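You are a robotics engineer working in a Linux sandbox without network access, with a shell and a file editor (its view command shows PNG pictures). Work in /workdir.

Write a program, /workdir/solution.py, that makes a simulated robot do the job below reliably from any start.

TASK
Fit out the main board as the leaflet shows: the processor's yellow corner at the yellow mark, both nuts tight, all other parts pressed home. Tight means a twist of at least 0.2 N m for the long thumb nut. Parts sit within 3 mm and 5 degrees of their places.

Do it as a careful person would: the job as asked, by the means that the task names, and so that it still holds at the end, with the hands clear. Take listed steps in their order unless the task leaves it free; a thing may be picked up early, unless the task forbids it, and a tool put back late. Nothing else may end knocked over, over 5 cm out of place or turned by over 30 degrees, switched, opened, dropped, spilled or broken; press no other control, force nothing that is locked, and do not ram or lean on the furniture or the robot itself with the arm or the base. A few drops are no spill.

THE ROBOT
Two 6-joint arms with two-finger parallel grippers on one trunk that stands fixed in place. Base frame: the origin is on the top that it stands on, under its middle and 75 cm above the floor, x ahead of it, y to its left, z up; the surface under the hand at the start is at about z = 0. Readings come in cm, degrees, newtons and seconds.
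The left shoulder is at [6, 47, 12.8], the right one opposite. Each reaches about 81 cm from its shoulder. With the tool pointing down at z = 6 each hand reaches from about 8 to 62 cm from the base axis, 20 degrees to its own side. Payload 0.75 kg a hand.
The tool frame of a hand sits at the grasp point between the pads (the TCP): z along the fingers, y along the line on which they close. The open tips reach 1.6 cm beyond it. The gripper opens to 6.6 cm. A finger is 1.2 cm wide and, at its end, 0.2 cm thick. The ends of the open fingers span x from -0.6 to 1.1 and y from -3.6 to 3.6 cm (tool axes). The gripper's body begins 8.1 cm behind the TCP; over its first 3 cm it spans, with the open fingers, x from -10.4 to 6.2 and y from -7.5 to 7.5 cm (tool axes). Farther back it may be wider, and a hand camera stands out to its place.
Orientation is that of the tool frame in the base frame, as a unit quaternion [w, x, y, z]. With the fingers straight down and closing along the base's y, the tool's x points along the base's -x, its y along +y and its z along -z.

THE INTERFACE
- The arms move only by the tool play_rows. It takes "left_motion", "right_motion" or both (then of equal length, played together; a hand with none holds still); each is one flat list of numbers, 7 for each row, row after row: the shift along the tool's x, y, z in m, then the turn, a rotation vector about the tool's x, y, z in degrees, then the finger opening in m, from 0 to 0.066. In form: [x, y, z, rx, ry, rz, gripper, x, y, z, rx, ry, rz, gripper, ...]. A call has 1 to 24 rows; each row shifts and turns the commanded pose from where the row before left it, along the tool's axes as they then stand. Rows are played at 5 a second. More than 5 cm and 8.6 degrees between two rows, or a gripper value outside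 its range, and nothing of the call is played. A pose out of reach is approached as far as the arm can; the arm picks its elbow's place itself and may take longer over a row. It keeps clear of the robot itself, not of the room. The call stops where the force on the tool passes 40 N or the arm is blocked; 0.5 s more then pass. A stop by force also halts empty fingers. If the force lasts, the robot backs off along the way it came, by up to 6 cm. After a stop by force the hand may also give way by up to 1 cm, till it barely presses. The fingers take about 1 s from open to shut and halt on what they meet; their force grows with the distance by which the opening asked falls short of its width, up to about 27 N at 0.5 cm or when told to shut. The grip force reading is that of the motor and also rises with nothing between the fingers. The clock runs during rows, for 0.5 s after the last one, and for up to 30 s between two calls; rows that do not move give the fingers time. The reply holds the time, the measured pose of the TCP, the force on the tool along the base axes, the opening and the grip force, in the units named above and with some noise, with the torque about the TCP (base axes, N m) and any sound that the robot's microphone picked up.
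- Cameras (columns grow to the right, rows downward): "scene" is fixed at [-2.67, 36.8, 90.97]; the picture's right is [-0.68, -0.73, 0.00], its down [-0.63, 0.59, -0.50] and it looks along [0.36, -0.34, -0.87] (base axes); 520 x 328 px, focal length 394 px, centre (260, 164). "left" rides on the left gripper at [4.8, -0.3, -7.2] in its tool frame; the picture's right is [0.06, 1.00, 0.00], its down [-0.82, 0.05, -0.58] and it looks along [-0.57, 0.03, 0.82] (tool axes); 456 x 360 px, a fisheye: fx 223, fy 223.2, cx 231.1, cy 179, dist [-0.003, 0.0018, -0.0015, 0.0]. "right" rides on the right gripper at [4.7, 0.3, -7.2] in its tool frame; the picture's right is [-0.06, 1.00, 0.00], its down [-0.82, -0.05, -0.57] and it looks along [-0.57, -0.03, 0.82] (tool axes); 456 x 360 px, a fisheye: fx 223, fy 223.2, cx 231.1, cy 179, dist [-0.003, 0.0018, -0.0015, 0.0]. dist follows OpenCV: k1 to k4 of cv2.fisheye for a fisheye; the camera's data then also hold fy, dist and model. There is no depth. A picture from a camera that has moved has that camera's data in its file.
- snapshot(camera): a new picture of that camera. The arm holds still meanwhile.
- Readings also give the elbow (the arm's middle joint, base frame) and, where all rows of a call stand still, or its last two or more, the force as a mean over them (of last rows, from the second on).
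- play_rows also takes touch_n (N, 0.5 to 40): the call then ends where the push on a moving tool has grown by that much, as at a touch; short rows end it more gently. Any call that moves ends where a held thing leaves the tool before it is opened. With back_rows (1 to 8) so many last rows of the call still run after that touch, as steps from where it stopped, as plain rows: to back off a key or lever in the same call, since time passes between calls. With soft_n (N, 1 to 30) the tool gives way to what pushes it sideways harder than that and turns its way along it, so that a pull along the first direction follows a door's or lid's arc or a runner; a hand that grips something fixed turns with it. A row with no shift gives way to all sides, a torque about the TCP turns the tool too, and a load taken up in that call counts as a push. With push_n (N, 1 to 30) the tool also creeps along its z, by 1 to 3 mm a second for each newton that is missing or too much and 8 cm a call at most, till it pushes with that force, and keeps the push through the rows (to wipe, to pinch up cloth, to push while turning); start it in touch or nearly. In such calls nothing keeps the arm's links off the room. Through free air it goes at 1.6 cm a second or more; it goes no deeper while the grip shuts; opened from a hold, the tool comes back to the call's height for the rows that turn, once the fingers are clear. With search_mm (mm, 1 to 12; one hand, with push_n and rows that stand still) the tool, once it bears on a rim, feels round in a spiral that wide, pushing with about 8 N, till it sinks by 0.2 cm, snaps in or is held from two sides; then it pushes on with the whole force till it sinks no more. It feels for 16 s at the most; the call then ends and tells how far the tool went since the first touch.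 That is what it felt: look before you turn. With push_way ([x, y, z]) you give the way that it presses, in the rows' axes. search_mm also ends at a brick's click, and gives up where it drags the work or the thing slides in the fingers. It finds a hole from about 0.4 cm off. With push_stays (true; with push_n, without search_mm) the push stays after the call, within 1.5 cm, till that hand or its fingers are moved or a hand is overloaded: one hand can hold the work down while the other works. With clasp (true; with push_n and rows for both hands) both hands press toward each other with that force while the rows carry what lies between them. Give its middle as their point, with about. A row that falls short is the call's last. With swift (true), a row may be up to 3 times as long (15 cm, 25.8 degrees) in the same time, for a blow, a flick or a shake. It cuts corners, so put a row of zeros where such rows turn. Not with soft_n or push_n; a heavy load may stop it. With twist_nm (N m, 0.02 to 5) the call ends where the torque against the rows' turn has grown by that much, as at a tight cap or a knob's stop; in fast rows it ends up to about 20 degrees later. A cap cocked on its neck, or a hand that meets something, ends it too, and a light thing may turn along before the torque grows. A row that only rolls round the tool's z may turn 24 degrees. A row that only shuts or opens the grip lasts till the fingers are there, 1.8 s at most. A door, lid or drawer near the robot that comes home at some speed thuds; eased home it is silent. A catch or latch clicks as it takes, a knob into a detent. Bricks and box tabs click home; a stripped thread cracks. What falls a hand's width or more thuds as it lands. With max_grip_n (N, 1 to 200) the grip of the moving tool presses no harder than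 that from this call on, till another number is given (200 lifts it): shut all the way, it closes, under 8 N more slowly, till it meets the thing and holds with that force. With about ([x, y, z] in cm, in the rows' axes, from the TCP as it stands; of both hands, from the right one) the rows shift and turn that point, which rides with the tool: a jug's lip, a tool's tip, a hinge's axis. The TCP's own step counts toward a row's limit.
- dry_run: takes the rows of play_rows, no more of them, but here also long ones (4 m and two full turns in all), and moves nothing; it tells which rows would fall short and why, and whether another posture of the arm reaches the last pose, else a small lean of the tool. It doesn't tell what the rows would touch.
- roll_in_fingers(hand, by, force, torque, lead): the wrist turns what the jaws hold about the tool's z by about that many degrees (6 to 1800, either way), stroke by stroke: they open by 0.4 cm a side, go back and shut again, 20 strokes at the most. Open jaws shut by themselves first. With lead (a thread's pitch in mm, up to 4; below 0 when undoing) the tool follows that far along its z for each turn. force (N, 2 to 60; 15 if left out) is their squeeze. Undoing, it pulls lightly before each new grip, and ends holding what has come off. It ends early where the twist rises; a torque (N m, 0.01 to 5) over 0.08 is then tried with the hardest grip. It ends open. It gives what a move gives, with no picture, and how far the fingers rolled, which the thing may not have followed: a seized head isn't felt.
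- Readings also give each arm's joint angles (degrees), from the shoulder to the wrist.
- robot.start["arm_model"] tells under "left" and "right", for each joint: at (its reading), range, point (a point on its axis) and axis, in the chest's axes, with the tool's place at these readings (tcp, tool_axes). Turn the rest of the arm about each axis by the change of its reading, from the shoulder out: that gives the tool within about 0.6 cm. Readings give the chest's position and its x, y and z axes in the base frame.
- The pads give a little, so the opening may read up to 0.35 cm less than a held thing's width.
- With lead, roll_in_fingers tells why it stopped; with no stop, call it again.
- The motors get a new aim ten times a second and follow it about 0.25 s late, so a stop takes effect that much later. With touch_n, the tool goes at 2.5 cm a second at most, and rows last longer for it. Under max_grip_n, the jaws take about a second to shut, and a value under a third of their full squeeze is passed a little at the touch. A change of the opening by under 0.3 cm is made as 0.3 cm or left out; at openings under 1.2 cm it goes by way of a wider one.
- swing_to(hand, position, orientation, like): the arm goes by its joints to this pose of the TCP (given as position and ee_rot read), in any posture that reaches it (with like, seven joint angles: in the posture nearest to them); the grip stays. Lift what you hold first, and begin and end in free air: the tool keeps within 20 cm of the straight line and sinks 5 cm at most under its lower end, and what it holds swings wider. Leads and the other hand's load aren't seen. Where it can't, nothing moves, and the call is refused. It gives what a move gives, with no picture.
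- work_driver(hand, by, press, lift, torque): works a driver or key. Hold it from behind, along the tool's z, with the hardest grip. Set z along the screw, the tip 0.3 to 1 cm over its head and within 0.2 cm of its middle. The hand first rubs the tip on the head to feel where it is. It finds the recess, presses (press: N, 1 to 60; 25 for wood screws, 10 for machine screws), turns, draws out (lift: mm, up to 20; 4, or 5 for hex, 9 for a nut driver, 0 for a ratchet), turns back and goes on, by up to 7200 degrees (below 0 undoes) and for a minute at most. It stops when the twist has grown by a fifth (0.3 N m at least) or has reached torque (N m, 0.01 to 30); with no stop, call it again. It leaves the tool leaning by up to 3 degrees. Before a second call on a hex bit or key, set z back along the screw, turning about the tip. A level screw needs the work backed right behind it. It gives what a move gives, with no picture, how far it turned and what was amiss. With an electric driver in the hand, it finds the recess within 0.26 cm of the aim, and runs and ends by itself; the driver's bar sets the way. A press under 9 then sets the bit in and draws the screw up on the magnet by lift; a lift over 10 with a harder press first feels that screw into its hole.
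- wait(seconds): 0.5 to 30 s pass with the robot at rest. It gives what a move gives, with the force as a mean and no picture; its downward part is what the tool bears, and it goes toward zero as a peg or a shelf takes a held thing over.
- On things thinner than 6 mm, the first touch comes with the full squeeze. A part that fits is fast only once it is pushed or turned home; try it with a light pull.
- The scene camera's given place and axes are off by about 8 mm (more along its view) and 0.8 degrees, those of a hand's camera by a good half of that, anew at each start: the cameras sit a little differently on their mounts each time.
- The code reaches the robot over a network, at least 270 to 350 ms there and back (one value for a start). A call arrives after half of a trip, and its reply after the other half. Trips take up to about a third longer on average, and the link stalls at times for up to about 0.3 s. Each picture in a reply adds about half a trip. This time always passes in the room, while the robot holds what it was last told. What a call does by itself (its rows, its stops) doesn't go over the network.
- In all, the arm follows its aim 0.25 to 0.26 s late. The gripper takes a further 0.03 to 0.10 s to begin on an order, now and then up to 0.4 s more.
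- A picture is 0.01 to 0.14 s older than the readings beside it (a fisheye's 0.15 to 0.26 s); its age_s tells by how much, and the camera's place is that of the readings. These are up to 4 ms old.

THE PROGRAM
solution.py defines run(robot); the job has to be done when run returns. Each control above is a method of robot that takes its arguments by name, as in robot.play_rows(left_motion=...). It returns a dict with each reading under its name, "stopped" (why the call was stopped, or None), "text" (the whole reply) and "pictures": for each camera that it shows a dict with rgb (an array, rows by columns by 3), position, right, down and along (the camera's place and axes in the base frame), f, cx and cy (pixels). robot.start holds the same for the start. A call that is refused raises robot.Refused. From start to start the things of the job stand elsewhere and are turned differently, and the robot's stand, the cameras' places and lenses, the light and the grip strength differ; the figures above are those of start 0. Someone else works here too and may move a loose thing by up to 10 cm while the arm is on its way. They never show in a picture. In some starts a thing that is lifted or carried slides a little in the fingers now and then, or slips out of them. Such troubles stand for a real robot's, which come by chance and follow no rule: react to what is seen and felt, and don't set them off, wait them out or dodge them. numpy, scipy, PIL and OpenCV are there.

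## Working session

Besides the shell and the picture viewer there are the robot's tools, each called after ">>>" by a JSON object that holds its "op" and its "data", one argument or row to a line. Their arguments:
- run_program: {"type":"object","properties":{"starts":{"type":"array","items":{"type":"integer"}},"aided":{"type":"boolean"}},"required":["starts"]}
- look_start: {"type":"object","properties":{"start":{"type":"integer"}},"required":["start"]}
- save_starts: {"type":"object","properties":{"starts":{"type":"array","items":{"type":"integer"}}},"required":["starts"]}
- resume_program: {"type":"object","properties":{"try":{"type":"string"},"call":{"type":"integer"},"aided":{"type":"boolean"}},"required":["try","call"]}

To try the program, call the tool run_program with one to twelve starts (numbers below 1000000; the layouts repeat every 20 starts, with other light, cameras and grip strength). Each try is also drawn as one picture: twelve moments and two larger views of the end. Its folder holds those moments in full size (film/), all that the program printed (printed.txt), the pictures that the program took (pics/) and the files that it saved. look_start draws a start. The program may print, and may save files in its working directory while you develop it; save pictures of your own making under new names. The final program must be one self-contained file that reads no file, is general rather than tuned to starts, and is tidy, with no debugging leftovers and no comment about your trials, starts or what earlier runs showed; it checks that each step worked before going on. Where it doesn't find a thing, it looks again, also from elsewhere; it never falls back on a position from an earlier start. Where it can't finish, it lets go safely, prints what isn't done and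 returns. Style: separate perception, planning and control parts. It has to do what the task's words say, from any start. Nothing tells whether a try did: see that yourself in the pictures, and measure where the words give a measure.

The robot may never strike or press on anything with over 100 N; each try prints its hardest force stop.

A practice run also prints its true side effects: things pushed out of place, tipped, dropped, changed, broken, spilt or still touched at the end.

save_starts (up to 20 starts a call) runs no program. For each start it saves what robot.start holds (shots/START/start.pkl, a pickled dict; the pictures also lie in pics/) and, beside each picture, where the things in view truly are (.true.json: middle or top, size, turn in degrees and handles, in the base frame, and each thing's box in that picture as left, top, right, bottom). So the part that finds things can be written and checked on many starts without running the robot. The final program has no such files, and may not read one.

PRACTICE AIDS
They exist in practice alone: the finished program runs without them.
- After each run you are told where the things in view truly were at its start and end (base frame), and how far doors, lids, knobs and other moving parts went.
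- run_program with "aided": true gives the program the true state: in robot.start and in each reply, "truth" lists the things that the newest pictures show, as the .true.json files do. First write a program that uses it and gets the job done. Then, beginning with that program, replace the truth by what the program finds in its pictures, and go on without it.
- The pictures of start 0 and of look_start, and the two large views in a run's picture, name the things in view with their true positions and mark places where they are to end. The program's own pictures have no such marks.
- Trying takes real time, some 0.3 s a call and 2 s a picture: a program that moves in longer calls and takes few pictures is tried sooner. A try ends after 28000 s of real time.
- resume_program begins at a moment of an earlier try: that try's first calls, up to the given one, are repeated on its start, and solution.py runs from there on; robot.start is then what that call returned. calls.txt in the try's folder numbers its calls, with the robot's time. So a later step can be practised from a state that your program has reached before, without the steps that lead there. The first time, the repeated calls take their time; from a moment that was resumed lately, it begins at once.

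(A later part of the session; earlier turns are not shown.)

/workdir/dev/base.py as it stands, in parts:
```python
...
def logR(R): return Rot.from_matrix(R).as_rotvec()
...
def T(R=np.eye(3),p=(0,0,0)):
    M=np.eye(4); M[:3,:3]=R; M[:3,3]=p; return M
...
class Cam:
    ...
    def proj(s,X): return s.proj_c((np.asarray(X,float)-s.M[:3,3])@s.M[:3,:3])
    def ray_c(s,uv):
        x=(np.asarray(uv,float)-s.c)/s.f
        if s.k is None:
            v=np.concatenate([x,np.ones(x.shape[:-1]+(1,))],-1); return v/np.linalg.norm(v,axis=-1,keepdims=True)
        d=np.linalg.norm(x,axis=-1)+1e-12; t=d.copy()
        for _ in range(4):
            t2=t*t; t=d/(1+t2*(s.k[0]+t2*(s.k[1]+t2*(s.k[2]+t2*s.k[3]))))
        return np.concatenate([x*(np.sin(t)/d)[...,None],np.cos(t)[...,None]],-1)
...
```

>>> {"op": "run_program", "data": {
  "starts": [0,1,2]
}}

```text
start 0: the program ran to its end; ended at 238 s after 136 calls; force stops 0; side effects: none; picture: runs/003_start0/film.png
truly, at the start (base frame, cm): processor middle [33.6, -16.5, 1.9], turned -90.0 degrees; heat sink middle [47.8, -22.0, 2.3], turned -90.0 degrees; processor fan middle [44.4, -33.2, 1.6], turned 83.0 degrees; long thumb nut middle [42.2, -12.9, 1.8], turned 117.0 degrees; blue memory module middle [28.0, -22.0, 2.6], turned -90.0 degrees; long thumb nut middle [40.0, -19.7, 2.7], turned -90.0 degrees; blue memory module middle [23.4, -22.0, 2.6], turned -90.0 degrees; green network card middle [49.5, 32.8, 2.4], turned -168.0 degrees; red sound card middle [40.7, 27.3, 1.5], turned 84.0 degrees; chipset cooler middle [54.4, 10.9, 1.1], turned 148.0 degrees; black beeper middle [34.7, 19.7, 1.5], turned 50.0 degrees; orange firmware module middle [34.6, 32.6, 1.5], turned -106.0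 degrees; purple security module middle [47.8, 26.5, 1.5], turned -114.0 degrees; teal flash module middle [53.7, 20.1, 0.8], turned 39.0 degrees; yellow loopback plug middle [15.2, 14.1, 0.6], turned -133.0 degrees; yellow loopback plug middle [22.1, 5.0, 1.4], turned 77.0 degrees
truly, at the end (base frame, cm): processor middle [33.6, -16.5, 1.9], turned -90.0 degrees; heat sink middle [47.8, -22.0, 2.3], turned -90.0 degrees; processor fan middle [44.4, -33.2, 1.6], turned 83.0 degrees; long thumb nut middle [42.2, -12.9, 1.8], turned 117.0 degrees; blue memory module middle [28.0, -22.0, 2.6], turned -90.0 degrees; long thumb nut middle [40.0, -19.7, 2.7], turned -90.0 degrees; blue memory module middle [23.4, -22.0, 2.6], turned -90.0 degrees; green network card middle [49.5, 32.8, 2.4], turned -168.0 degrees; red sound card middle [40.7, 27.3, 1.5], turned 84.0 degrees; chipset cooler middle [54.4, 10.9, 1.1], turned 148.0 degrees; black beeper middle [34.7, 19.7, 1.5], turned 50.0 degrees; orange firmware module middle [34.6, 32.6, 1.5], turned -106.0 degrees; purple security module middle [47.8, 26.5, 1.5], turned -114.0 degrees; teal flash module middle [53.7, 20.1, 0.8], turned 39.0 degrees; yellow loopback plug middle [15.2, 14.1, 0.6], turned -133.0 degrees; yellow loopback plug middle [22.1, 5.0, 1.4], turned 77.0 degrees
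leaf 7 [-0.01 -0.11  0.26] [-0.61  0.34  0.17]
leaf 11 [-0.03 -0.1  -0.6 ] [0.15 0.92 0.03]
leaf 15 [-0.36  0.19  0.02] [-0.08 -0.07 -0.15]
leaf 19 [-0.26 -0.01 -0.11] [-0.01  0.24  0.16]
board 25 [0.2  0.16 0.13] [ 0.11 -0.34 -0.23]
board 29 [ 0.3  -0.43 -0.17] [-0.85 -1.04  0.82]
board 33 [ 0.16 -0.19 -0.82] [0.88 0.92 0.  ]
board 38 [ 0.   -0.15 -0.55] [ 0.5   0.4  -0.12]
board 42 [-0.1   0.07  0.14] [-0.02 -0.26 -0.  ]
board 48 [-0.08  0.01  0.12] [ 0.26  0.02 -0.16]
board 55 [-0.09  0.14  0.11] [ 0.35  0.01 -0.01]
board 63 [0.05 0.25 0.12] [ 0.34 -0.11 -0.34]
board 65 [ 0.05 -0.02  0.12] [ 0.11 -0.34 -0.03]
board 68 [-0.01 -0.05 -0.94] [ 1.18  0.74 -0.35]
board 71 [-0.05  0.05  0.01] [ 0.41  0.04 -0.26]
board 74 [-0.1   0.05  0.06] [ 0.34 -0.33 -0.26]
board 79 [-0.04 -0.05  0.01] [ 0.27 -0.24 -0.51]
board 86 [-0.24  0.11  0.1 ] [ 0.2  -0.25 -0.21]
board 94 [-0.11  0.01  0.22] [ 0.34  0.23 -0.34]
board 97 [ 0.06 -0.09  0.15] [ 0.44 -0.2  -0.12]
board 100 [ 0.07 -0.13 -0.92] [ 1.14  1.02 -0.64]
board 103 [ 0.05 -0.17 -0.53] [ 0.43  0.4  -0.37]
board 107 [-0.02 -0.02  0.2 ] [ 0.41  0.03 -0.  ]
board 112 [-0.05 -0.13  0.2 ] [ 0.26  0.02 -0.51]
board 118 [-0.13 -0.01  0.13] [ 0.54  0.28 -0.17]
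leaf 149 [-0.44 -0.12  0.17] [-0.44  0.67 -0.26]
leaf 152 [-0.33  0.34  0.1 ] [ 0.09  0.45 -0.  ]
leaf 157 [-0.03  0.31 -0.03] [-0.22  0.08 -0.14]
unreach leaf [53.  0. 20.] 1.9338157072281312
board 163 [ 0.22 -0.35  0.05] [0. 0. 0.]
board 167 [ 0.42  0.53 -0.14] [ 1.35 -1.04 -0.72]
board 171 [ 0.03  0.02 -0.91] [-1.2   0.9   0.15]
board 174 [ 0.1   0.02 -0.52] [-0.22  0.4  -0.05]
board 179 [-0.07 -0.05  0.08] [-0.14 -0.21  0.  ]
board 185 [-0.02 -0.05  0.12] [0.   0.   0.25]
board 192 [-0.17 -0.14  0.07] [-0.09 -0.12 -0.36]
board 199 [-0.1  -0.24  0.11] [-0.34  0.23  0.34]
board 203 [ 0.07 -0.09  0.07] [-0.19 -0.34  0.17]
board 206 [-0.13 -0.02 -0.95] [-1.3   0.77  0.25]
board 209 [-0.15 -0.16  0.09] [-0.14  0.29  0.09]
board 213 [ 0.01 -0.17  0.15] [-0.3  -0.17  0.  ]
board 217 [ 0.03 -0.06 -0.06] [-0.41 -0.03  0.25]
board 224 [-0.11 -0.26  0.03] [-0.51 -0.43 -0.05]
board 230 [-0.17 -0.22 -0.08] [-0.34  0.46  0.34]
board 233 [0.07 0.03 0.15] [-0.05 -0.34  0.25]
board 236 [-0.08 -0.04 -0.95] [-1.25  1.03  0.66]
board 240 [ 0.    0.09 -0.51] [-0.63  0.76  0.21]
board 244 [-0.03  0.03  0.11] [-0.21  0.14  0.1 ]
board 249 [0.05 0.07 0.04] [-0.1   0.06  0.41]
board 255 [-0.14 -0.08  0.04] [-0.53  0.22  0.49]

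start 1: the program ran to its end; ended at 242 s after 136 calls; force stops 0; side effects: none; picture: runs/003_start1/film.png
truly, at the start (base frame, cm): processor middle [33.6, -16.5, 1.9], turned -90.0 degrees; heat sink middle [49.2, -29.5, 2.3], turned 105.0 degrees; processor fan middle [37.5, -28.5, 1.6], turned -90.0 degrees; long thumb nut middle [41.1, -12.3, 1.8], turned 82.0 degrees; blue memory module middle [28.0, -22.0, 2.6], turned -90.0 degrees; long thumb nut middle [38.0, -17.3, 1.8], turned -148.0 degrees; blue memory module middle [23.4, -22.0, 2.6], turned -90.0 degrees; green network card middle [37.5, 34.5, 1.6], turned -168.0 degrees; red sound card middle [37.7, 24.8, 2.0], turned 88.0 degrees; chipset cooler middle [49.9, 25.9, 1.9], turned -124.0 degrees; black beeper middle [41.3, 18.5, 1.5], turned -23.0 degrees; orange firmware module middle [31.0, 30.4, 1.5], turned 153.0 degrees; purple security module middle [50.8, 31.8, 1.5], turned -177.0 degrees; teal flash module middle [55.0, 22.2, 0.7], turned 94.0 degrees; yellow loopback plug middle [21.2, 32.0, 1.4], turned 0.0 degrees; yellow loopback plug middle [21.5, 24.8, 1.4], turned -117.0 degrees
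truly, at the end (base frame, cm): processor middle [33.6, -16.5, 1.9], turned -90.0 degrees; heat sink middle [49.2, -29.5, 2.3], turned 105.0 degrees; processor fan middle [37.5, -28.5, 1.6], turned -90.0 degrees; long thumb nut middle [41.1, -12.3, 1.8], turned 82.0 degrees; blue memory module middle [28.0, -22.0, 2.6], turned -90.0 degrees; long thumb nut middle [38.0, -17.3, 1.8], turned -148.0 degrees; blue memory module middle [23.4, -22.0, 2.6], turned -90.0 degrees; green network card middle [37.5, 34.5, 1.6], turned -168.0 degrees; red sound card middle [37.7, 24.8, 2.0], turned 88.0 degrees; chipset cooler middle [49.9, 25.9, 1.9], turned -124.0 degrees; black beeper middle [41.3, 18.5, 1.5], turned -23.0 degrees; orange firmware module middle [31.0, 30.4, 1.5], turned 153.0 degrees; purple security module middle [50.8, 31.8, 1.5], turned -177.0 degrees; teal flash module middle [55.0, 22.2, 0.7], turned 94.0 degrees; yellow loopback plug middle [21.5, 24.8, 1.4], turned -117.0 degrees; white loopback plug middle [30.7, 36.2, 1.4], turned -73.0 degrees
leaf 7 [-0.09 -0.11  0.57] [-0.67  0.    0.42]
leaf 11 [-0.35 -0.1  -1.2 ] [ 0.57  1.39 -0.14]
leaf 15 [-0.14 -0.05  0.12] [0.11 0.42 0.09]
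leaf 19 [-0.25 -0.15 -0.06] [-0.14  0.33 -0.24]
board 24 [0.01 0.23 0.08] [ 0.11 -0.11  0.  ]
board 28 [0.1  0.   0.23] [-0.16 -0.57  0.28]
board 32 [ 0.06 -0.09 -0.8 ] [ 0.84  1.02 -0.13]
board 36 [ 0.16 -0.21 -0.26] [0.06 0.04 0.25]
board 41 [-0.21 -0.04  0.05] [ 0.3  -0.17 -0.  ]
board 46 [-0.06 -0.06  0.05] [ 0.26  0.02 -0.41]
board 53 [-0.13  0.05  0.11] [ 0.14 -0.13 -0.07]
board 61 [-0.18  0.24 -0.06] [ 0.57  0.   -0.46]
board 64 [0.07 0.04 0.03] [ 0.25 -0.45  0.05]
board 66 [-0.03 -0.05 -0.86] [ 1.33  0.64 -0.23]
board 69 [-0.09  0.19  0.06] [ 0.41  0.04 -0.26]
board 73 [-0.09  0.09  0.01] [ 0.44 -0.39 -0.1 ]
board 77 [-0.01 -0.11  0.04] [ 0.17 -0.3  -0.51]
board 83 [-0.16  0.18  0.02] [ 0.78 -0.27 -0.16]
board 90 [-0.24  0.18  0.15] [ 0.69  0.46 -0.11]
board 93 [ 0.04 -0.06  0.11] [ 0.38  0.02 -0.34]
board 96 [-0.03 -0.16 -0.96] [ 1.17  1.07 -0.42]
board 100 [ 0.04 -0.18 -0.36] [ 0.57  0.51 -0.46]
board 103 [-0.14 -0.06  0.12] [ 0.21  0.14 -0.41]
board 108 [-0.1  -0.07  0.13] [ 0.45  0.13 -0.51]
board 113 [-0.2   0.05  0.1 ] [ 0.42  0.06 -0.12]
leaf 143 [-0.2  -0.32  0.11] [ 0.01  0.68 -0.16]
leaf 147 [-0.32 -0.1  -0.23] [0.31 0.57 0.07]
leaf 150 [-0.2  -0.14  0.07] [-0.07  0.06  0.24]
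unreach leaf [53.  0. 20.] 1.9410738279672155
board 157 [-0.14 -0.35  0.23] [ 0.   -0.23  0.  ]
board 160 [0.07 0.1  0.77] [ 0.92 -1.15 -0.13]
board 164 [ 0.1  -0.03 -0.63] [-0.72  0.88  0.2 ]
board 168 [ 0.07  0.12 -0.12] [ 0.47  0.04 -0.01]
board 172 [-0.09 -0.18  0.2 ] [ 0.02 -0.26  0.  ]
board 177 [-0.13 -0.14  0.24] [ 0.2  -0.11  0.41]
board 184 [-0.21 -0.1   0.06] [-0.11 -0.29  0.04]
board 191 [-0.2  -0.21 -0.02] [-0.46  0.11  0.34]
board 194 [ 0.05 -0.08  0.11] [-0.22 -0.45  0.06]
board 197 [-0.07 -0.01 -0.82] [-0.93  0.35  0.47]
board 201 [-0.19 -0.22  0.15] [ 0.04 -0.18  0.36]
board 205 [-0.12 -0.16  0.11] [ 0.02 -0.26  0.26]
board 210 [-0.08 -0.11  0.13] [-0.06 -0.1   0.41]
board 216 [-0.2  -0.21  0.13] [-0.18 -0.26  0.3 ]
board 222 [-0.27  0.06  0.12] [-0.46  0.46  0.46]
board 225 [0.03 0.09 0.2 ] [-0.13 -0.2   0.39]
board 229 [-0.06  0.04 -0.85] [-0.91  1.02  0.61]
board 232 [ 0.08  0.22 -0.38] [0.04 0.29 0.36]
board 236 [-0.19 -0.08  0.19] [ 0.06 -0.1   0.41]
board 242 [-0.08 -0.01  0.18] [-0.06 -0.1   0.25]
board 247 [-0.14 -0.12  0.12] [-0.34  0.14  0.23]

start 2: the program ran to its end; ended at 238 s after 136 calls; force stops 0; side effects: none; picture: runs/003_start2/film.png
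truly, at the start (base frame, cm): processor middle [33.6, -16.5, 1.9], turned -90.0 degrees; heat sink middle [52.9, -22.2, 2.1], turned -95.0 degrees; processor fan middle [33.8, -26.3, 1.6], turned 56.0 degrees; long thumb nut middle [43.3, -13.4, 1.8], turned -148.0 degrees; blue memory module middle [28.0, -22.0, 2.6], turned -90.0 degrees; long thumb nut middle [40.0, -19.7, 2.7], turned -90.0 degrees; blue memory module middle [23.4, -22.0, 2.6], turned -90.0 degrees; green network card middle [52.5, 30.1, 1.4], turned 0.0 degrees; red sound card middle [38.2, 26.8, 1.5], turned -38.0 degrees; chipset cooler middle [44.4, 24.0, 1.9], turned -105.0 degrees; black beeper middle [55.9, 22.1, 0.7], turned -145.0 degrees; orange firmware module middle [36.6, 34.2, 1.5], turned 134.0 degrees; purple security module middle [30.9, 31.2, 1.5], turned -78.0 degrees; teal flash module middle [54.2, 4.2, 0.7], turned -15.0 degrees; yellow loopback plug middle [16.5, 14.4, 0.6], turned -166.0 degrees; yellow loopback plug middle [16.9, 20.6, 0.6], turned 3.0 degrees
truly, at the end (base frame, cm): processor middle [33.6, -16.5, 1.9], turned -90.0 degrees; heat sink middle [52.9, -22.2, 2.1], turned -95.0 degrees; processor fan middle [33.8, -26.3, 1.6], turned 56.0 degrees; long thumb nut middle [43.3, -13.4, 1.8], turned -148.0 degrees; blue memory module middle [28.0, -22.0, 2.6], turned -90.0 degrees; long thumb nut middle [40.0, -19.7, 2.7], turned -90.0 degrees; blue memory module middle [23.4, -22.0, 2.6], turned -90.0 degrees; green network card middle [52.5, 30.1, 1.4], turned 0.0 degrees; red sound card middle [38.2, 26.8, 1.5], turned -38.0 degrees; chipset cooler middle [44.4, 24.0, 1.9], turned -105.0 degrees; black beeper middle [55.9, 22.1, 0.7], turned -145.0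 degrees; orange firmware module middle [36.6, 34.2, 1.5], turned 134.0 degrees; purple security module middle [30.9, 31.2, 1.5], turned -78.0 degrees; teal flash module middle [54.2, 4.2, 0.7], turned -15.0 degrees; white loopback plug middle [18.1, 1.0, 0.6], turned 141.0 degrees; white antistatic t-shirt middle [34.8, -47.1, 4.3], its own corners (two of the hem, then the upper outer ends) [[22.3, -47.7, 0.9], [36.8, -45.4, 0.2], [25.1, -57.6, 0.3], [26.6, -40.8, 0.1]], the middle of its top edge [47.5, -49.9, 1.3], 13% lying open
leaf 7 [0.17 0.16 0.43] [-0.13 -0.16  0.09]
leaf 10 [-0.2  -0.04 -0.97] [ 0.42  1.15 -0.04]
leaf 14 [-0.13  0.    0.06] [ 0.42 -0.07 -0.27]
leaf 18 [-0.07  0.1   0.05] [0.49 0.21 0.06]
board 23 [ 0.07  0.21 -0.02] [ 0.34 -0.34 -0.11]
board 27 [ 0.13 -0.1  -0.02] [-0.08 -0.57  0.14]
board 31 [ 0.1  -0.07 -0.87] [ 1.21  0.39 -0.28]
board 34 [ 0.06 -0.18 -0.48] [ 0.5   0.18 -0.12]
board 39 [-0.11  0.07 -0.03] [ 0.45 -0.13 -0.16]
board 45 [-0.03 -0.01  0.04] [ 0.37 -0.18 -0.51]
board 52 [-0.13  0.09 -0.04] [ 0.5  -0.02 -0.02]
board 59 [-0.07  0.26 -0.15] [ 0.92  0.   -0.46]
board 62 [ 0.09  0.15 -0.1 ] [ 0.33 -0.57 -0.09]
board 64 [-0.01  0.02 -1.01] [ 1.66  0.37 -0.45]
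board 67 [ 0.    0.27 -0.13] [ 0.5  -0.07 -0.12]
board 71 [-0.09  0.2   0.  ] [ 0.6  -0.34 -0.  ]
board 75 [0.01 0.04 0.02] [ 0.54 -0.48 -0.51]
board 81 [-0.11  0.2  -0.01] [ 0.88 -0.18 -0.03]
board 87 [-0.2   0.13  0.04] [ 0.8   0.34 -0.46]
board 90 [ 0.14 -0.01  0.  ] [ 0.41 -0.34 -0.23]
board 93 [ 0.04 -0.01 -1.01] [ 1.63  0.83 -0.54]
board 97 [ 0.21 -0.1  -0.54] [ 0.88  0.29 -0.27]
board 101 [-0.1   0.1   0.04] [ 0.3  -0.17 -0.26]
board 105 [-0.04  0.02  0.05] [ 0.61  0.09 -0.92]
board 111 [-0.16  0.06  0.06] [ 0.54 -0.16 -0.26]
leaf 139 [-0.26 -0.32  0.07] [-0.13  0.3   0.01]
leaf 142 [-0.33  0.03 -0.02] [0.17 0.45 0.14]
leaf 146 [ 0.04 -0.08  0.16] [-0.09  0.05  0.35]
unreach leaf [53.  0. 20.] 1.9029066173755633
board 153 [-0.03 -0.13  0.09] [ 0.   -0.23  0.  ]
board 156 [-0.05  0.02  0.18] [ 0.11 -0.09 -0.03]
board 160 [ 0.1   0.08 -0.79] [-0.89  0.8  -0.03]
board 165 [ 0.05  0.15 -0.15] [0.   0.04 0.  ]
board 169 [-0.1  -0.06  0.15] [0.1  0.06 0.  ]
board 174 [-0.08 -0.06  0.15] [0.   0.   0.25]
board 180 [-0.18 -0.15  0.1 ] [-0.24 -0.04 -0.07]
board 187 [-0.21 -0.3   0.16] [-0.34  0.11  0.34]
board 190 [ 0.01 -0.17  0.05] [-0.47 -0.57  0.01]
board 194 [-0.11  0.01 -0.82] [-0.92  0.44  0.6 ]
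board 197 [-0.11 -0.23  0.07] [-0.07  0.04  0.34]
board 200 [-0.12 -0.12  0.12] [-0.34 -0.33  0.1 ]
board 206 [-0.12  0.    0.14] [-0.21 -0.14  0.51]
board 211 [-0.21 -0.14  0.12] [-0.38 -0.13  0.25]
board 217 [-0.3 -0.1  0.1] [-0.11  0.34  0.46]
board 220 [0.02 0.06 0.1 ] [-0.21 -0.34  0.53]
board 224 [-0.07  0.05 -0.91] [-1.05  1.07  0.41]
board 227 [ 0.09  0.1  -0.2 ] [-0.16  0.18  0.2 ]
board 231 [-0.12  0.02  0.21] [-0.2  -0.11  0.26]
board 236 [-0.1   0.03  0.19] [-0.21 -0.14  0.67]
board 241 [-0.24 -0.03  0.11] [-0.47 -0.09  0.43]
```

```bash
cd /workdir && cat > dev/show.py <<'EOF'
import numpy as np, cv2, pickle
def load(run): return pickle.load(open(f'/workdir/runs/{run}/log.pkl','rb'))
def snaps(log): return [e for e in log if e[0]=='snap']
def grid(ims,cols,name,scale=1,labels=None,interp=cv2.INTER_CUBIC):
    ims=[cv2.resize(np.ascontiguousarray(i),None,fx=scale,fy=scale,interpolation=interp) if scale!=1 else np.ascontiguousarray(i).copy() for i in ims]
    h=max(i.shape[0] for i in ims); w=max(i.shape[1] for i in ims); rows=-(-len(ims)//cols)
    M=np.zeros((rows*h,cols*w,3),np.uint8)
    for k,i in enumerate(ims):
        if i.ndim==2: i=np.dstack([i]*3)
        i=np.clip(i,0,255).astype(np.uint8).copy()
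        cv2.putText(i,str(labels[k] if labels else k),(3,13),0,0.45,(255,0,0),1)
        M[k//cols*h:k//cols*h+i.shape[0],k%cols*w:k%cols*w+i.shape[1]]=i
    cv2.imwrite(f'/workdir/v/{name}.png',M[...,::-1])
EOF
cat > /tmp/t.py <<'EOF'
import sys; sys.path.insert(0,'/workdir/dev')
from show import *
S=snaps(load('003_start1'))
lf=[e[3]['rgb'][::-1,::-1][:300,60:400] for e in S if e[2]=='leaf']
grid([lf[i] for i in [1,3,5,0,2,4]],3,'a',1.8)
EOF
python3 /tmp/t.py
```

```text
(no output)
```

View /workdir/v/a.png

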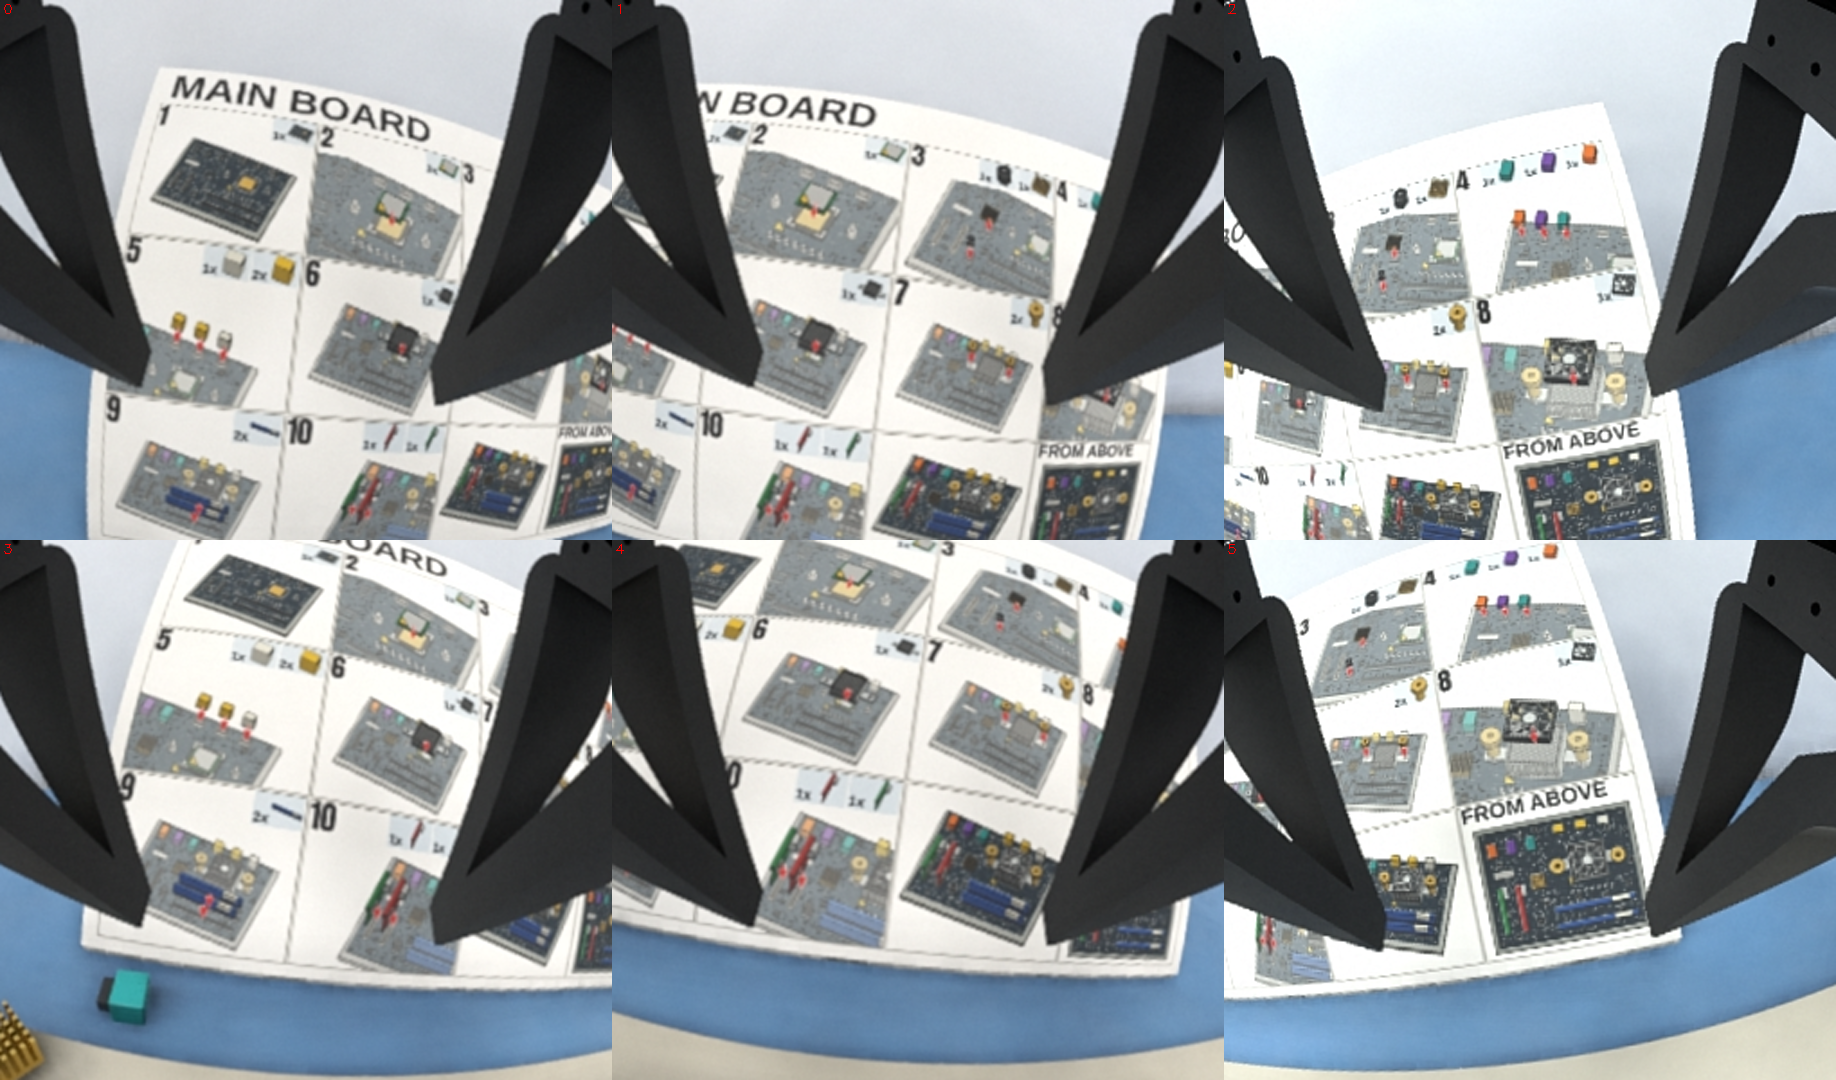

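```bash
cd /workdir && cat > /tmp/t.py <<'EOF'
import sys; sys.path.insert(0,'/workdir/dev')
from show import *
ims=[]
for r in ['003_start0','003_start1','003_start2']:
    S=snaps(load(r))
    lf=[e[3]['rgb'][::-1,::-1] for e in S if e[2]=='leaf']
    ims.append(lf[4][110:250,170:330])
S=snaps(load('003_start1'));lf=[e[3]['rgb'][::-1,::-1] for e in S if e[2]=='leaf']
ims+= [lf[2][110:250,120:280],lf[6][110:250,170:330],lf[5][60:200,150:310]]
grid(ims,3,'a',3.8)
b=[e[3]['rgb'][::-1,::-1] for e in S if e[2]=='board']
grid([b[i] for i in [1,8,15,22,29,36]],3,'b',1.4)
EOF
python3 /tmp/t.py
```

```text
(no output)
```

View /workdir/v/a.png

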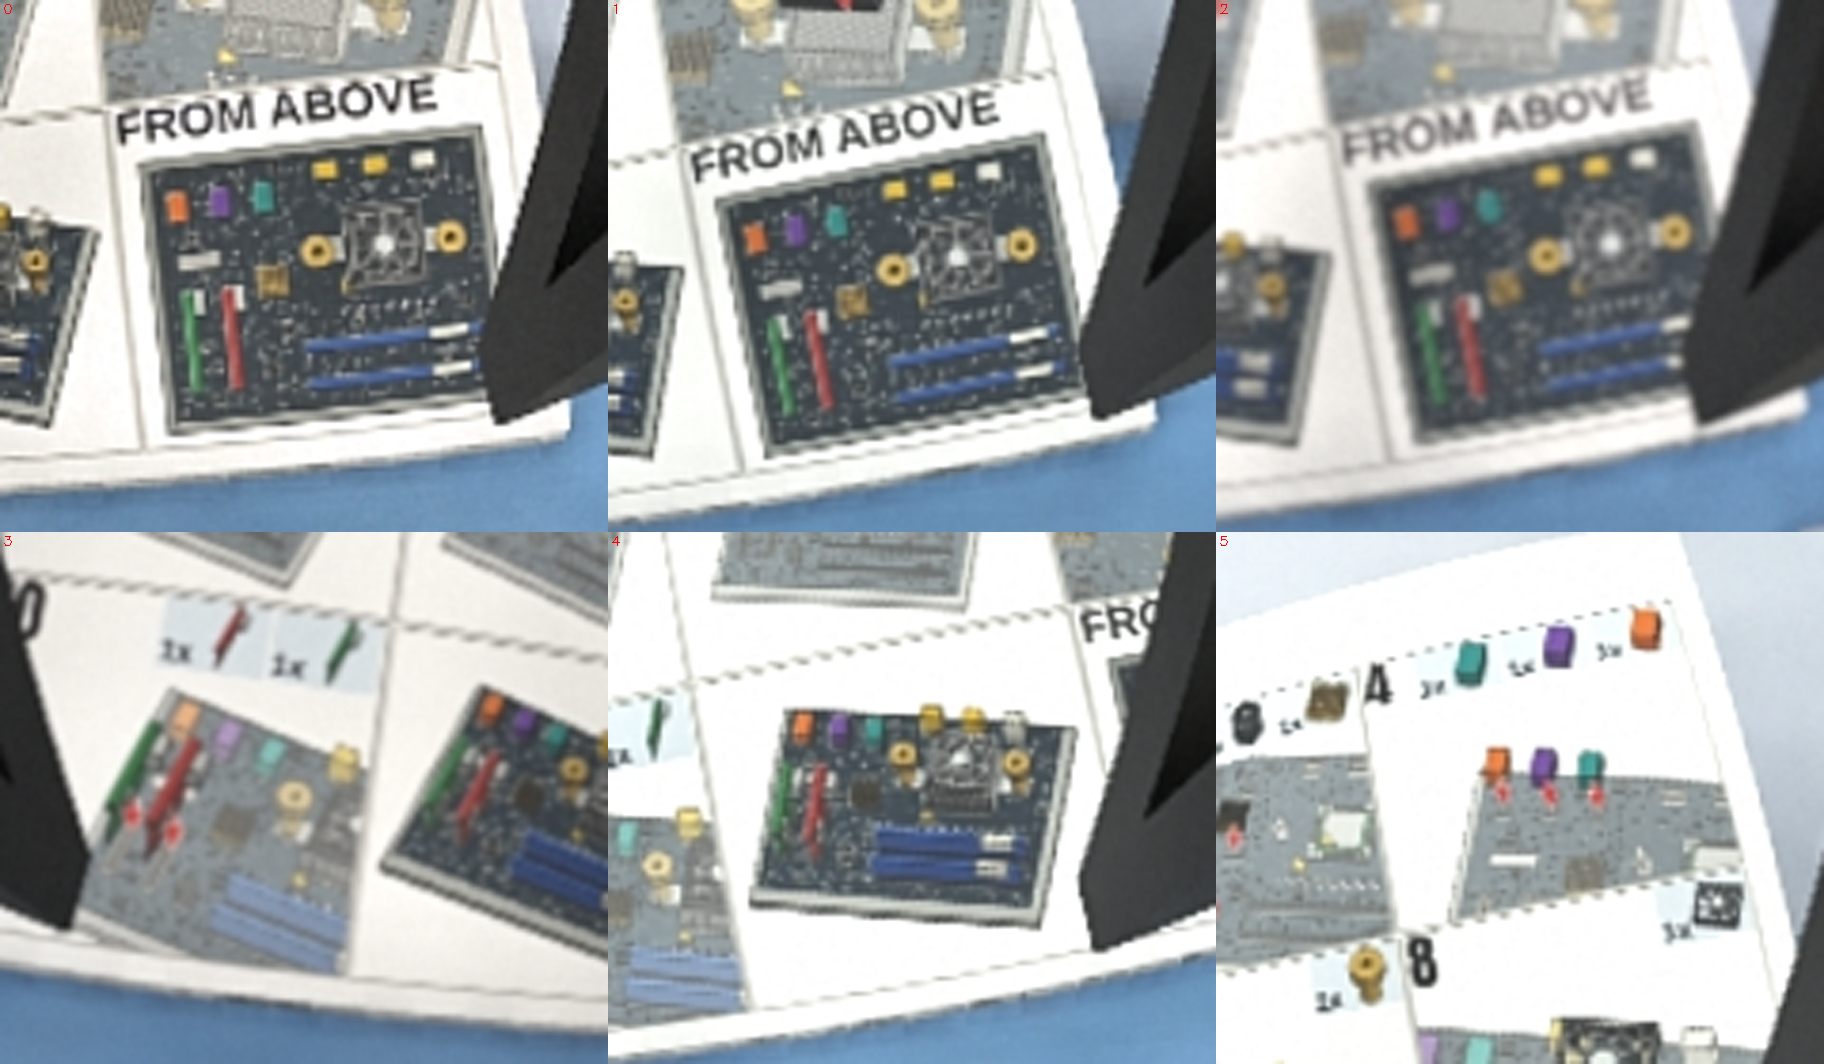

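View /workdir/v/b.png

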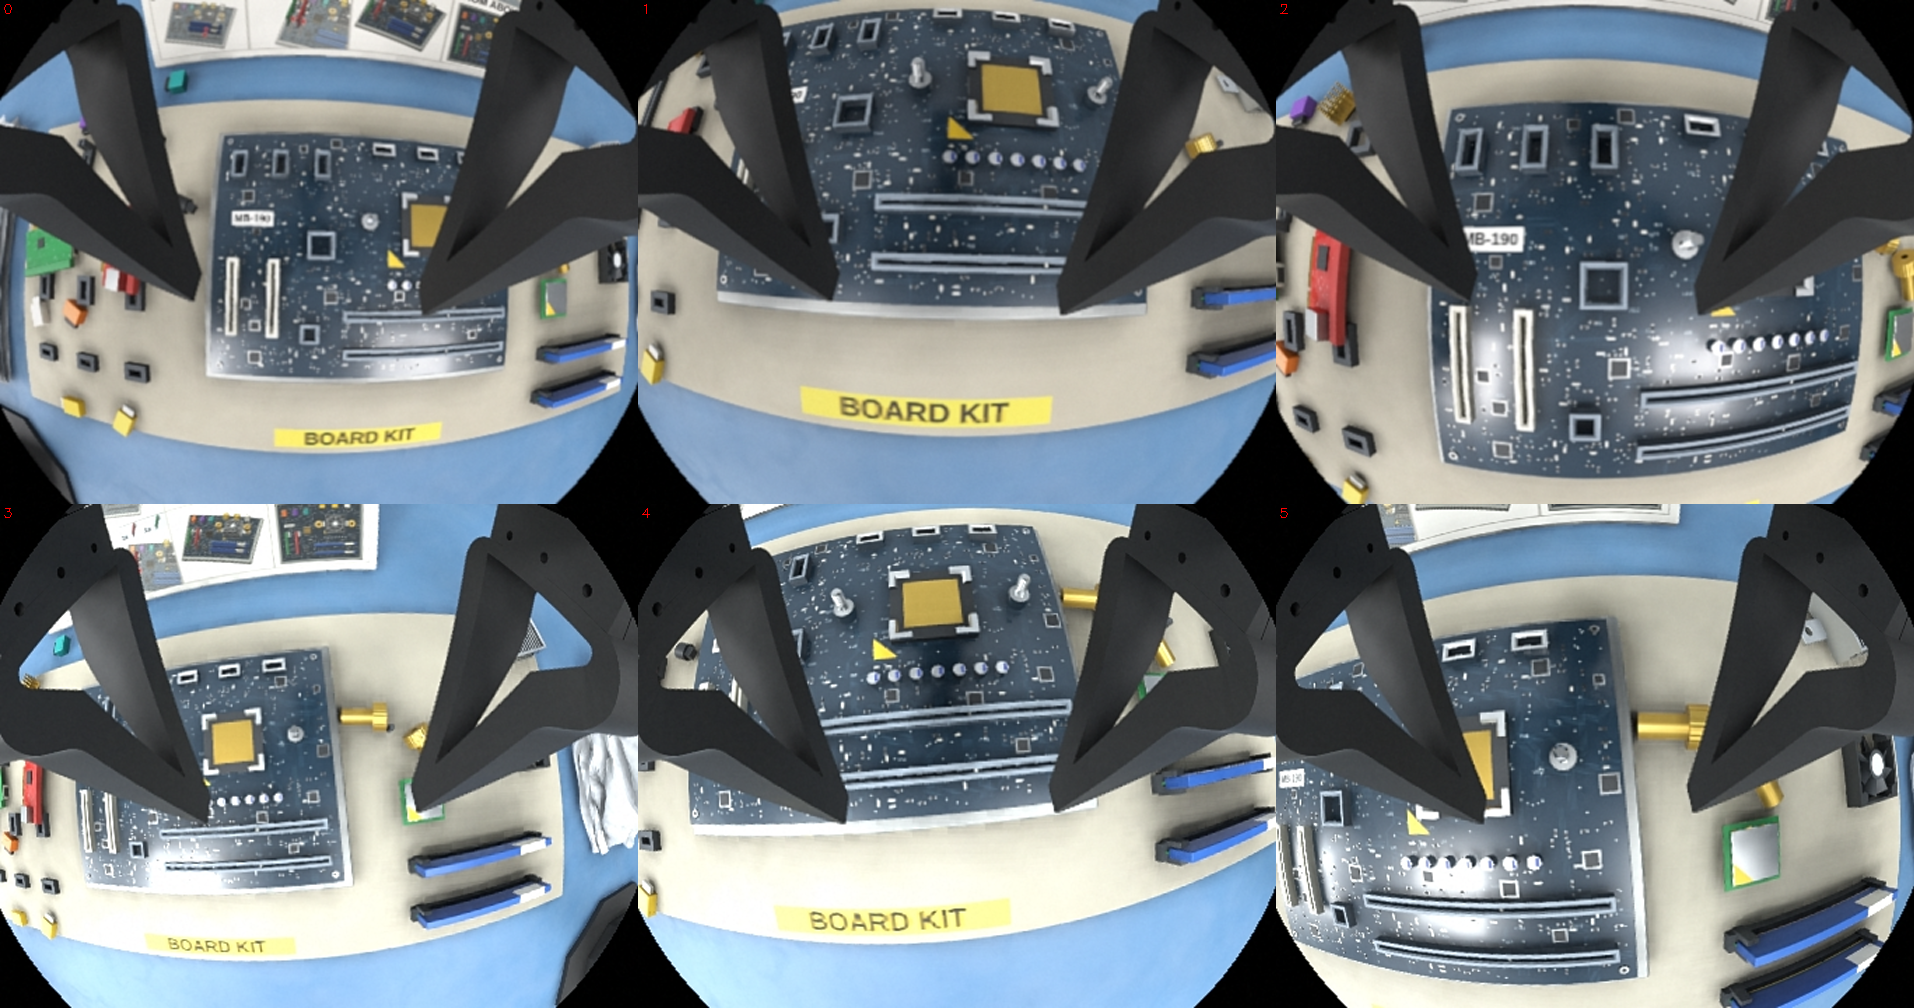

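```bash
cd /workdir && cat > dev/ba.py <<'EOF'
import sys; sys.path.insert(0,'/workdir/dev')
from base import *
from show import *
from scipy.optimize import least_squares
import scipy.sparse as sp
np.set_printoptions(precision=2,suppress=True,linewidth=170)
ZB=2.0
def ortho(c,z,x0=52,y0=18,res=0.05,h=560,w=700,img=None,interp=cv2.INTER_CUBIC):
    X,Y=np.meshgrid(x0-res*np.arange(h),y0-res*np.arange(w),indexing='ij')
    uv=c.proj(np.dstack([X,Y,np.full_like(X,z)])).astype(np.float32)
    return cv2.remap(c.rgb if img is None else img,uv[...,0],uv[...,1],interp)
def fmask(S,side):
    g=np.array([e[3]['rgb'].max(2) for e in S if e[1]==side and e[2] in('board','leaf')]).astype(np.float32)
    m=np.percentile(g,85,axis=0)>125
    m=cv2.morphologyEx(m.astype(np.uint8),cv2.MORPH_CLOSE,np.ones((5,5)))
    return cv2.erode(m,np.ones((9,9)))*255
def solve(run):
    S=snaps(load(run)); masks={s:fmask(S,s) for s in ['left','right']}
    S=[e for e in S if e[2]=='board']; cams=[Cam(e[3]) for e in S]; M0=[c.M.copy() for c in cams]
    sift=cv2.SIFT_create(3000,contrastThreshold=0.02); bf=cv2.BFMatcher()
    for rnd in range(2):
        F=[]
        for e,c in zip(S,cams):
            g=ortho(c,ZB).mean(2).astype(np.uint8); m=ortho(c,ZB,img=masks[e[1]],interp=cv2.INTER_NEAREST)
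            k,d=sift.detectAndCompute(g,m); P=np.array([p.pt for p in k]); ok=np.array([p.size<14 for p in k])
            W=np.c_[52-0.05*P[:,1],18-0.05*P[:,0],np.full(len(P),ZB)]
            F.append((c.proj(W[ok]),d[ok],W[ok]))
        obs=[]
        for i in range(len(S)):
            for j in range(i+1,len(S)):
                if (i+j+rnd)%2: continue
                m=[a for a,b in bf.knnMatch(F[i][1],F[j][1],k=2) if a.distance<0.75*b.distance]
                if len(m)<15: continue
                a=np.array([x.queryIdx for x in m]);b=np.array([x.trainIdx for x in m])
                H,inl=cv2.findHomography(F[i][2][a,:2],F[j][2][b,:2],cv2.RANSAC,0.06)
                if H is None or inl.sum()<15: continue
                k=np.flatnonzero(inl.ravel()); k=np.random.permutation(k)[:60]
                for u,v in zip(a[k],b[k]): obs.append((i,j,*cams[i].ray_c(F[i][0][u]),*cams[j].ray_c(F[j][0][v])))
        obs=np.array(obs); I=obs[:,0].astype(int);J=obs[:,1].astype(int); n=len(S)
        Mc=np.array([c.M for c in cams]); Mp=np.array(M0)
        def poses(x):
            x=x.reshape(n,6); return Rot.from_rotvec(x[:,3:]).as_matrix()@Mc[:,:3,:3],Mc[:,:3,3]+x[:,:3]
        def res(x):
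            R,p=poses(x)
            def hit(I,r):
                v=np.einsum('nij,nj->ni',R[I],r); t=(ZB-p[I,2])/v[:,2]; return p[I,:2]+v[:,:2]*t[:,None],t
            a,ta=hit(I,obs[:,2:5]);b,tb=hit(J,obs[:,5:8])
            return np.r_[((a-b)/np.hypot(ta,tb)[:,None]*223/0.3).ravel(),((p-Mp[:,:3,3])/2).ravel()]
        A=sp.lil_matrix((2*len(obs)+3*n,6*n))
        for k in range(6):
            for d in range(2): A[2*np.arange(len(obs))+d,6*I+k]=1;A[2*np.arange(len(obs))+d,6*J+k]=1
        for i in range(n): A[2*len(obs)+3*i:2*len(obs)+3*i+3,6*i:6*i+3]=1
        from scipy.optimize._numdiff import approx_derivative,group_columns
        A=A.tocsr(); g=group_columns(A); x=np.zeros(6*n)
        for it in range(12):
            r=res(x); Jm=approx_derivative(res,x,method='2-point',abs_step=1e-6,sparsity=(A,g))
            w=1/(1+(r/(2 if it>4 else 100))**2); w[-3*n:]=1
            H=(Jm.T@sp.diags(w)@Jm).toarray(); x-=np.linalg.solve(H+1e-6*np.eye(6*n),Jm.T@(w*r))
        R,p=poses(x)
        for c,a,b in zip(cams,R,p): c.M=T(a,b)
        print(run,len(obs),np.median(np.abs(res(x)))*0.3,np.bincount(np.r_[I,J],minlength=n).min())
    pickle.dump([(e,c.M) for e,c in zip(S,cams)],open(f'/workdir/runs/{run}/ba.pkl','wb')); pickle.dump(masks,open(f'/workdir/runs/{run}/masks.pkl','wb'))
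    return S,cams,M0
if __name__=='__main__':
    for run in sys.argv[1:]:
        S,cams,M0=solve(run)
        if run==sys.argv[1]:
            for e,c,M in zip(S,cams,M0):
                print(e[1][0],np.degrees(e[4]['q']).round(),c.M[:3,3]-M[:3,3],np.degrees(logR(c.M[:3,:3]@M[:3,:3].T)))
EOF
time python3 dev/ba.py 003_start0 003_start1 003_start2
```

```text
003_start0 4031 5.068256955864829 20Traceback (most recent call last):
  File "/workdir/dev/ba.py", line 66, in <module>
    S,cams,M0=solve(run)
              ~~~~~^^^^^
  File "/workdir/dev/ba.py", line 26, in solve
    W=np.c_[52-0.05*P[:,1],18-0.05*P[:,0],np.full(len(P),ZB)]
                    ~^^^^^
IndexError: too many indices for array: array is 1-dimensional, but 2 were indexed

real	0m22.377s
user	0m30.727s
sys	0m0.534s
```

```bash
cd /workdir && cat > /tmp/t.py <<'EOF'
import sys; sys.path.insert(0,'/workdir/dev')
from ba import *
S=snaps(load('003_start0')); masks={s:fmask(S,s) for s in ['left','right']}
S=[e for e in S if e[2]=='board']; cams=[Cam(e[3]) for e in S]
grid([ortho(cams[i],2.0) for i in [0,1,2,4,7,8,21,22,23,25,28,29]],4,'a',0.55)
EOF
python3 /tmp/t.py
```

```text
(no output)
```

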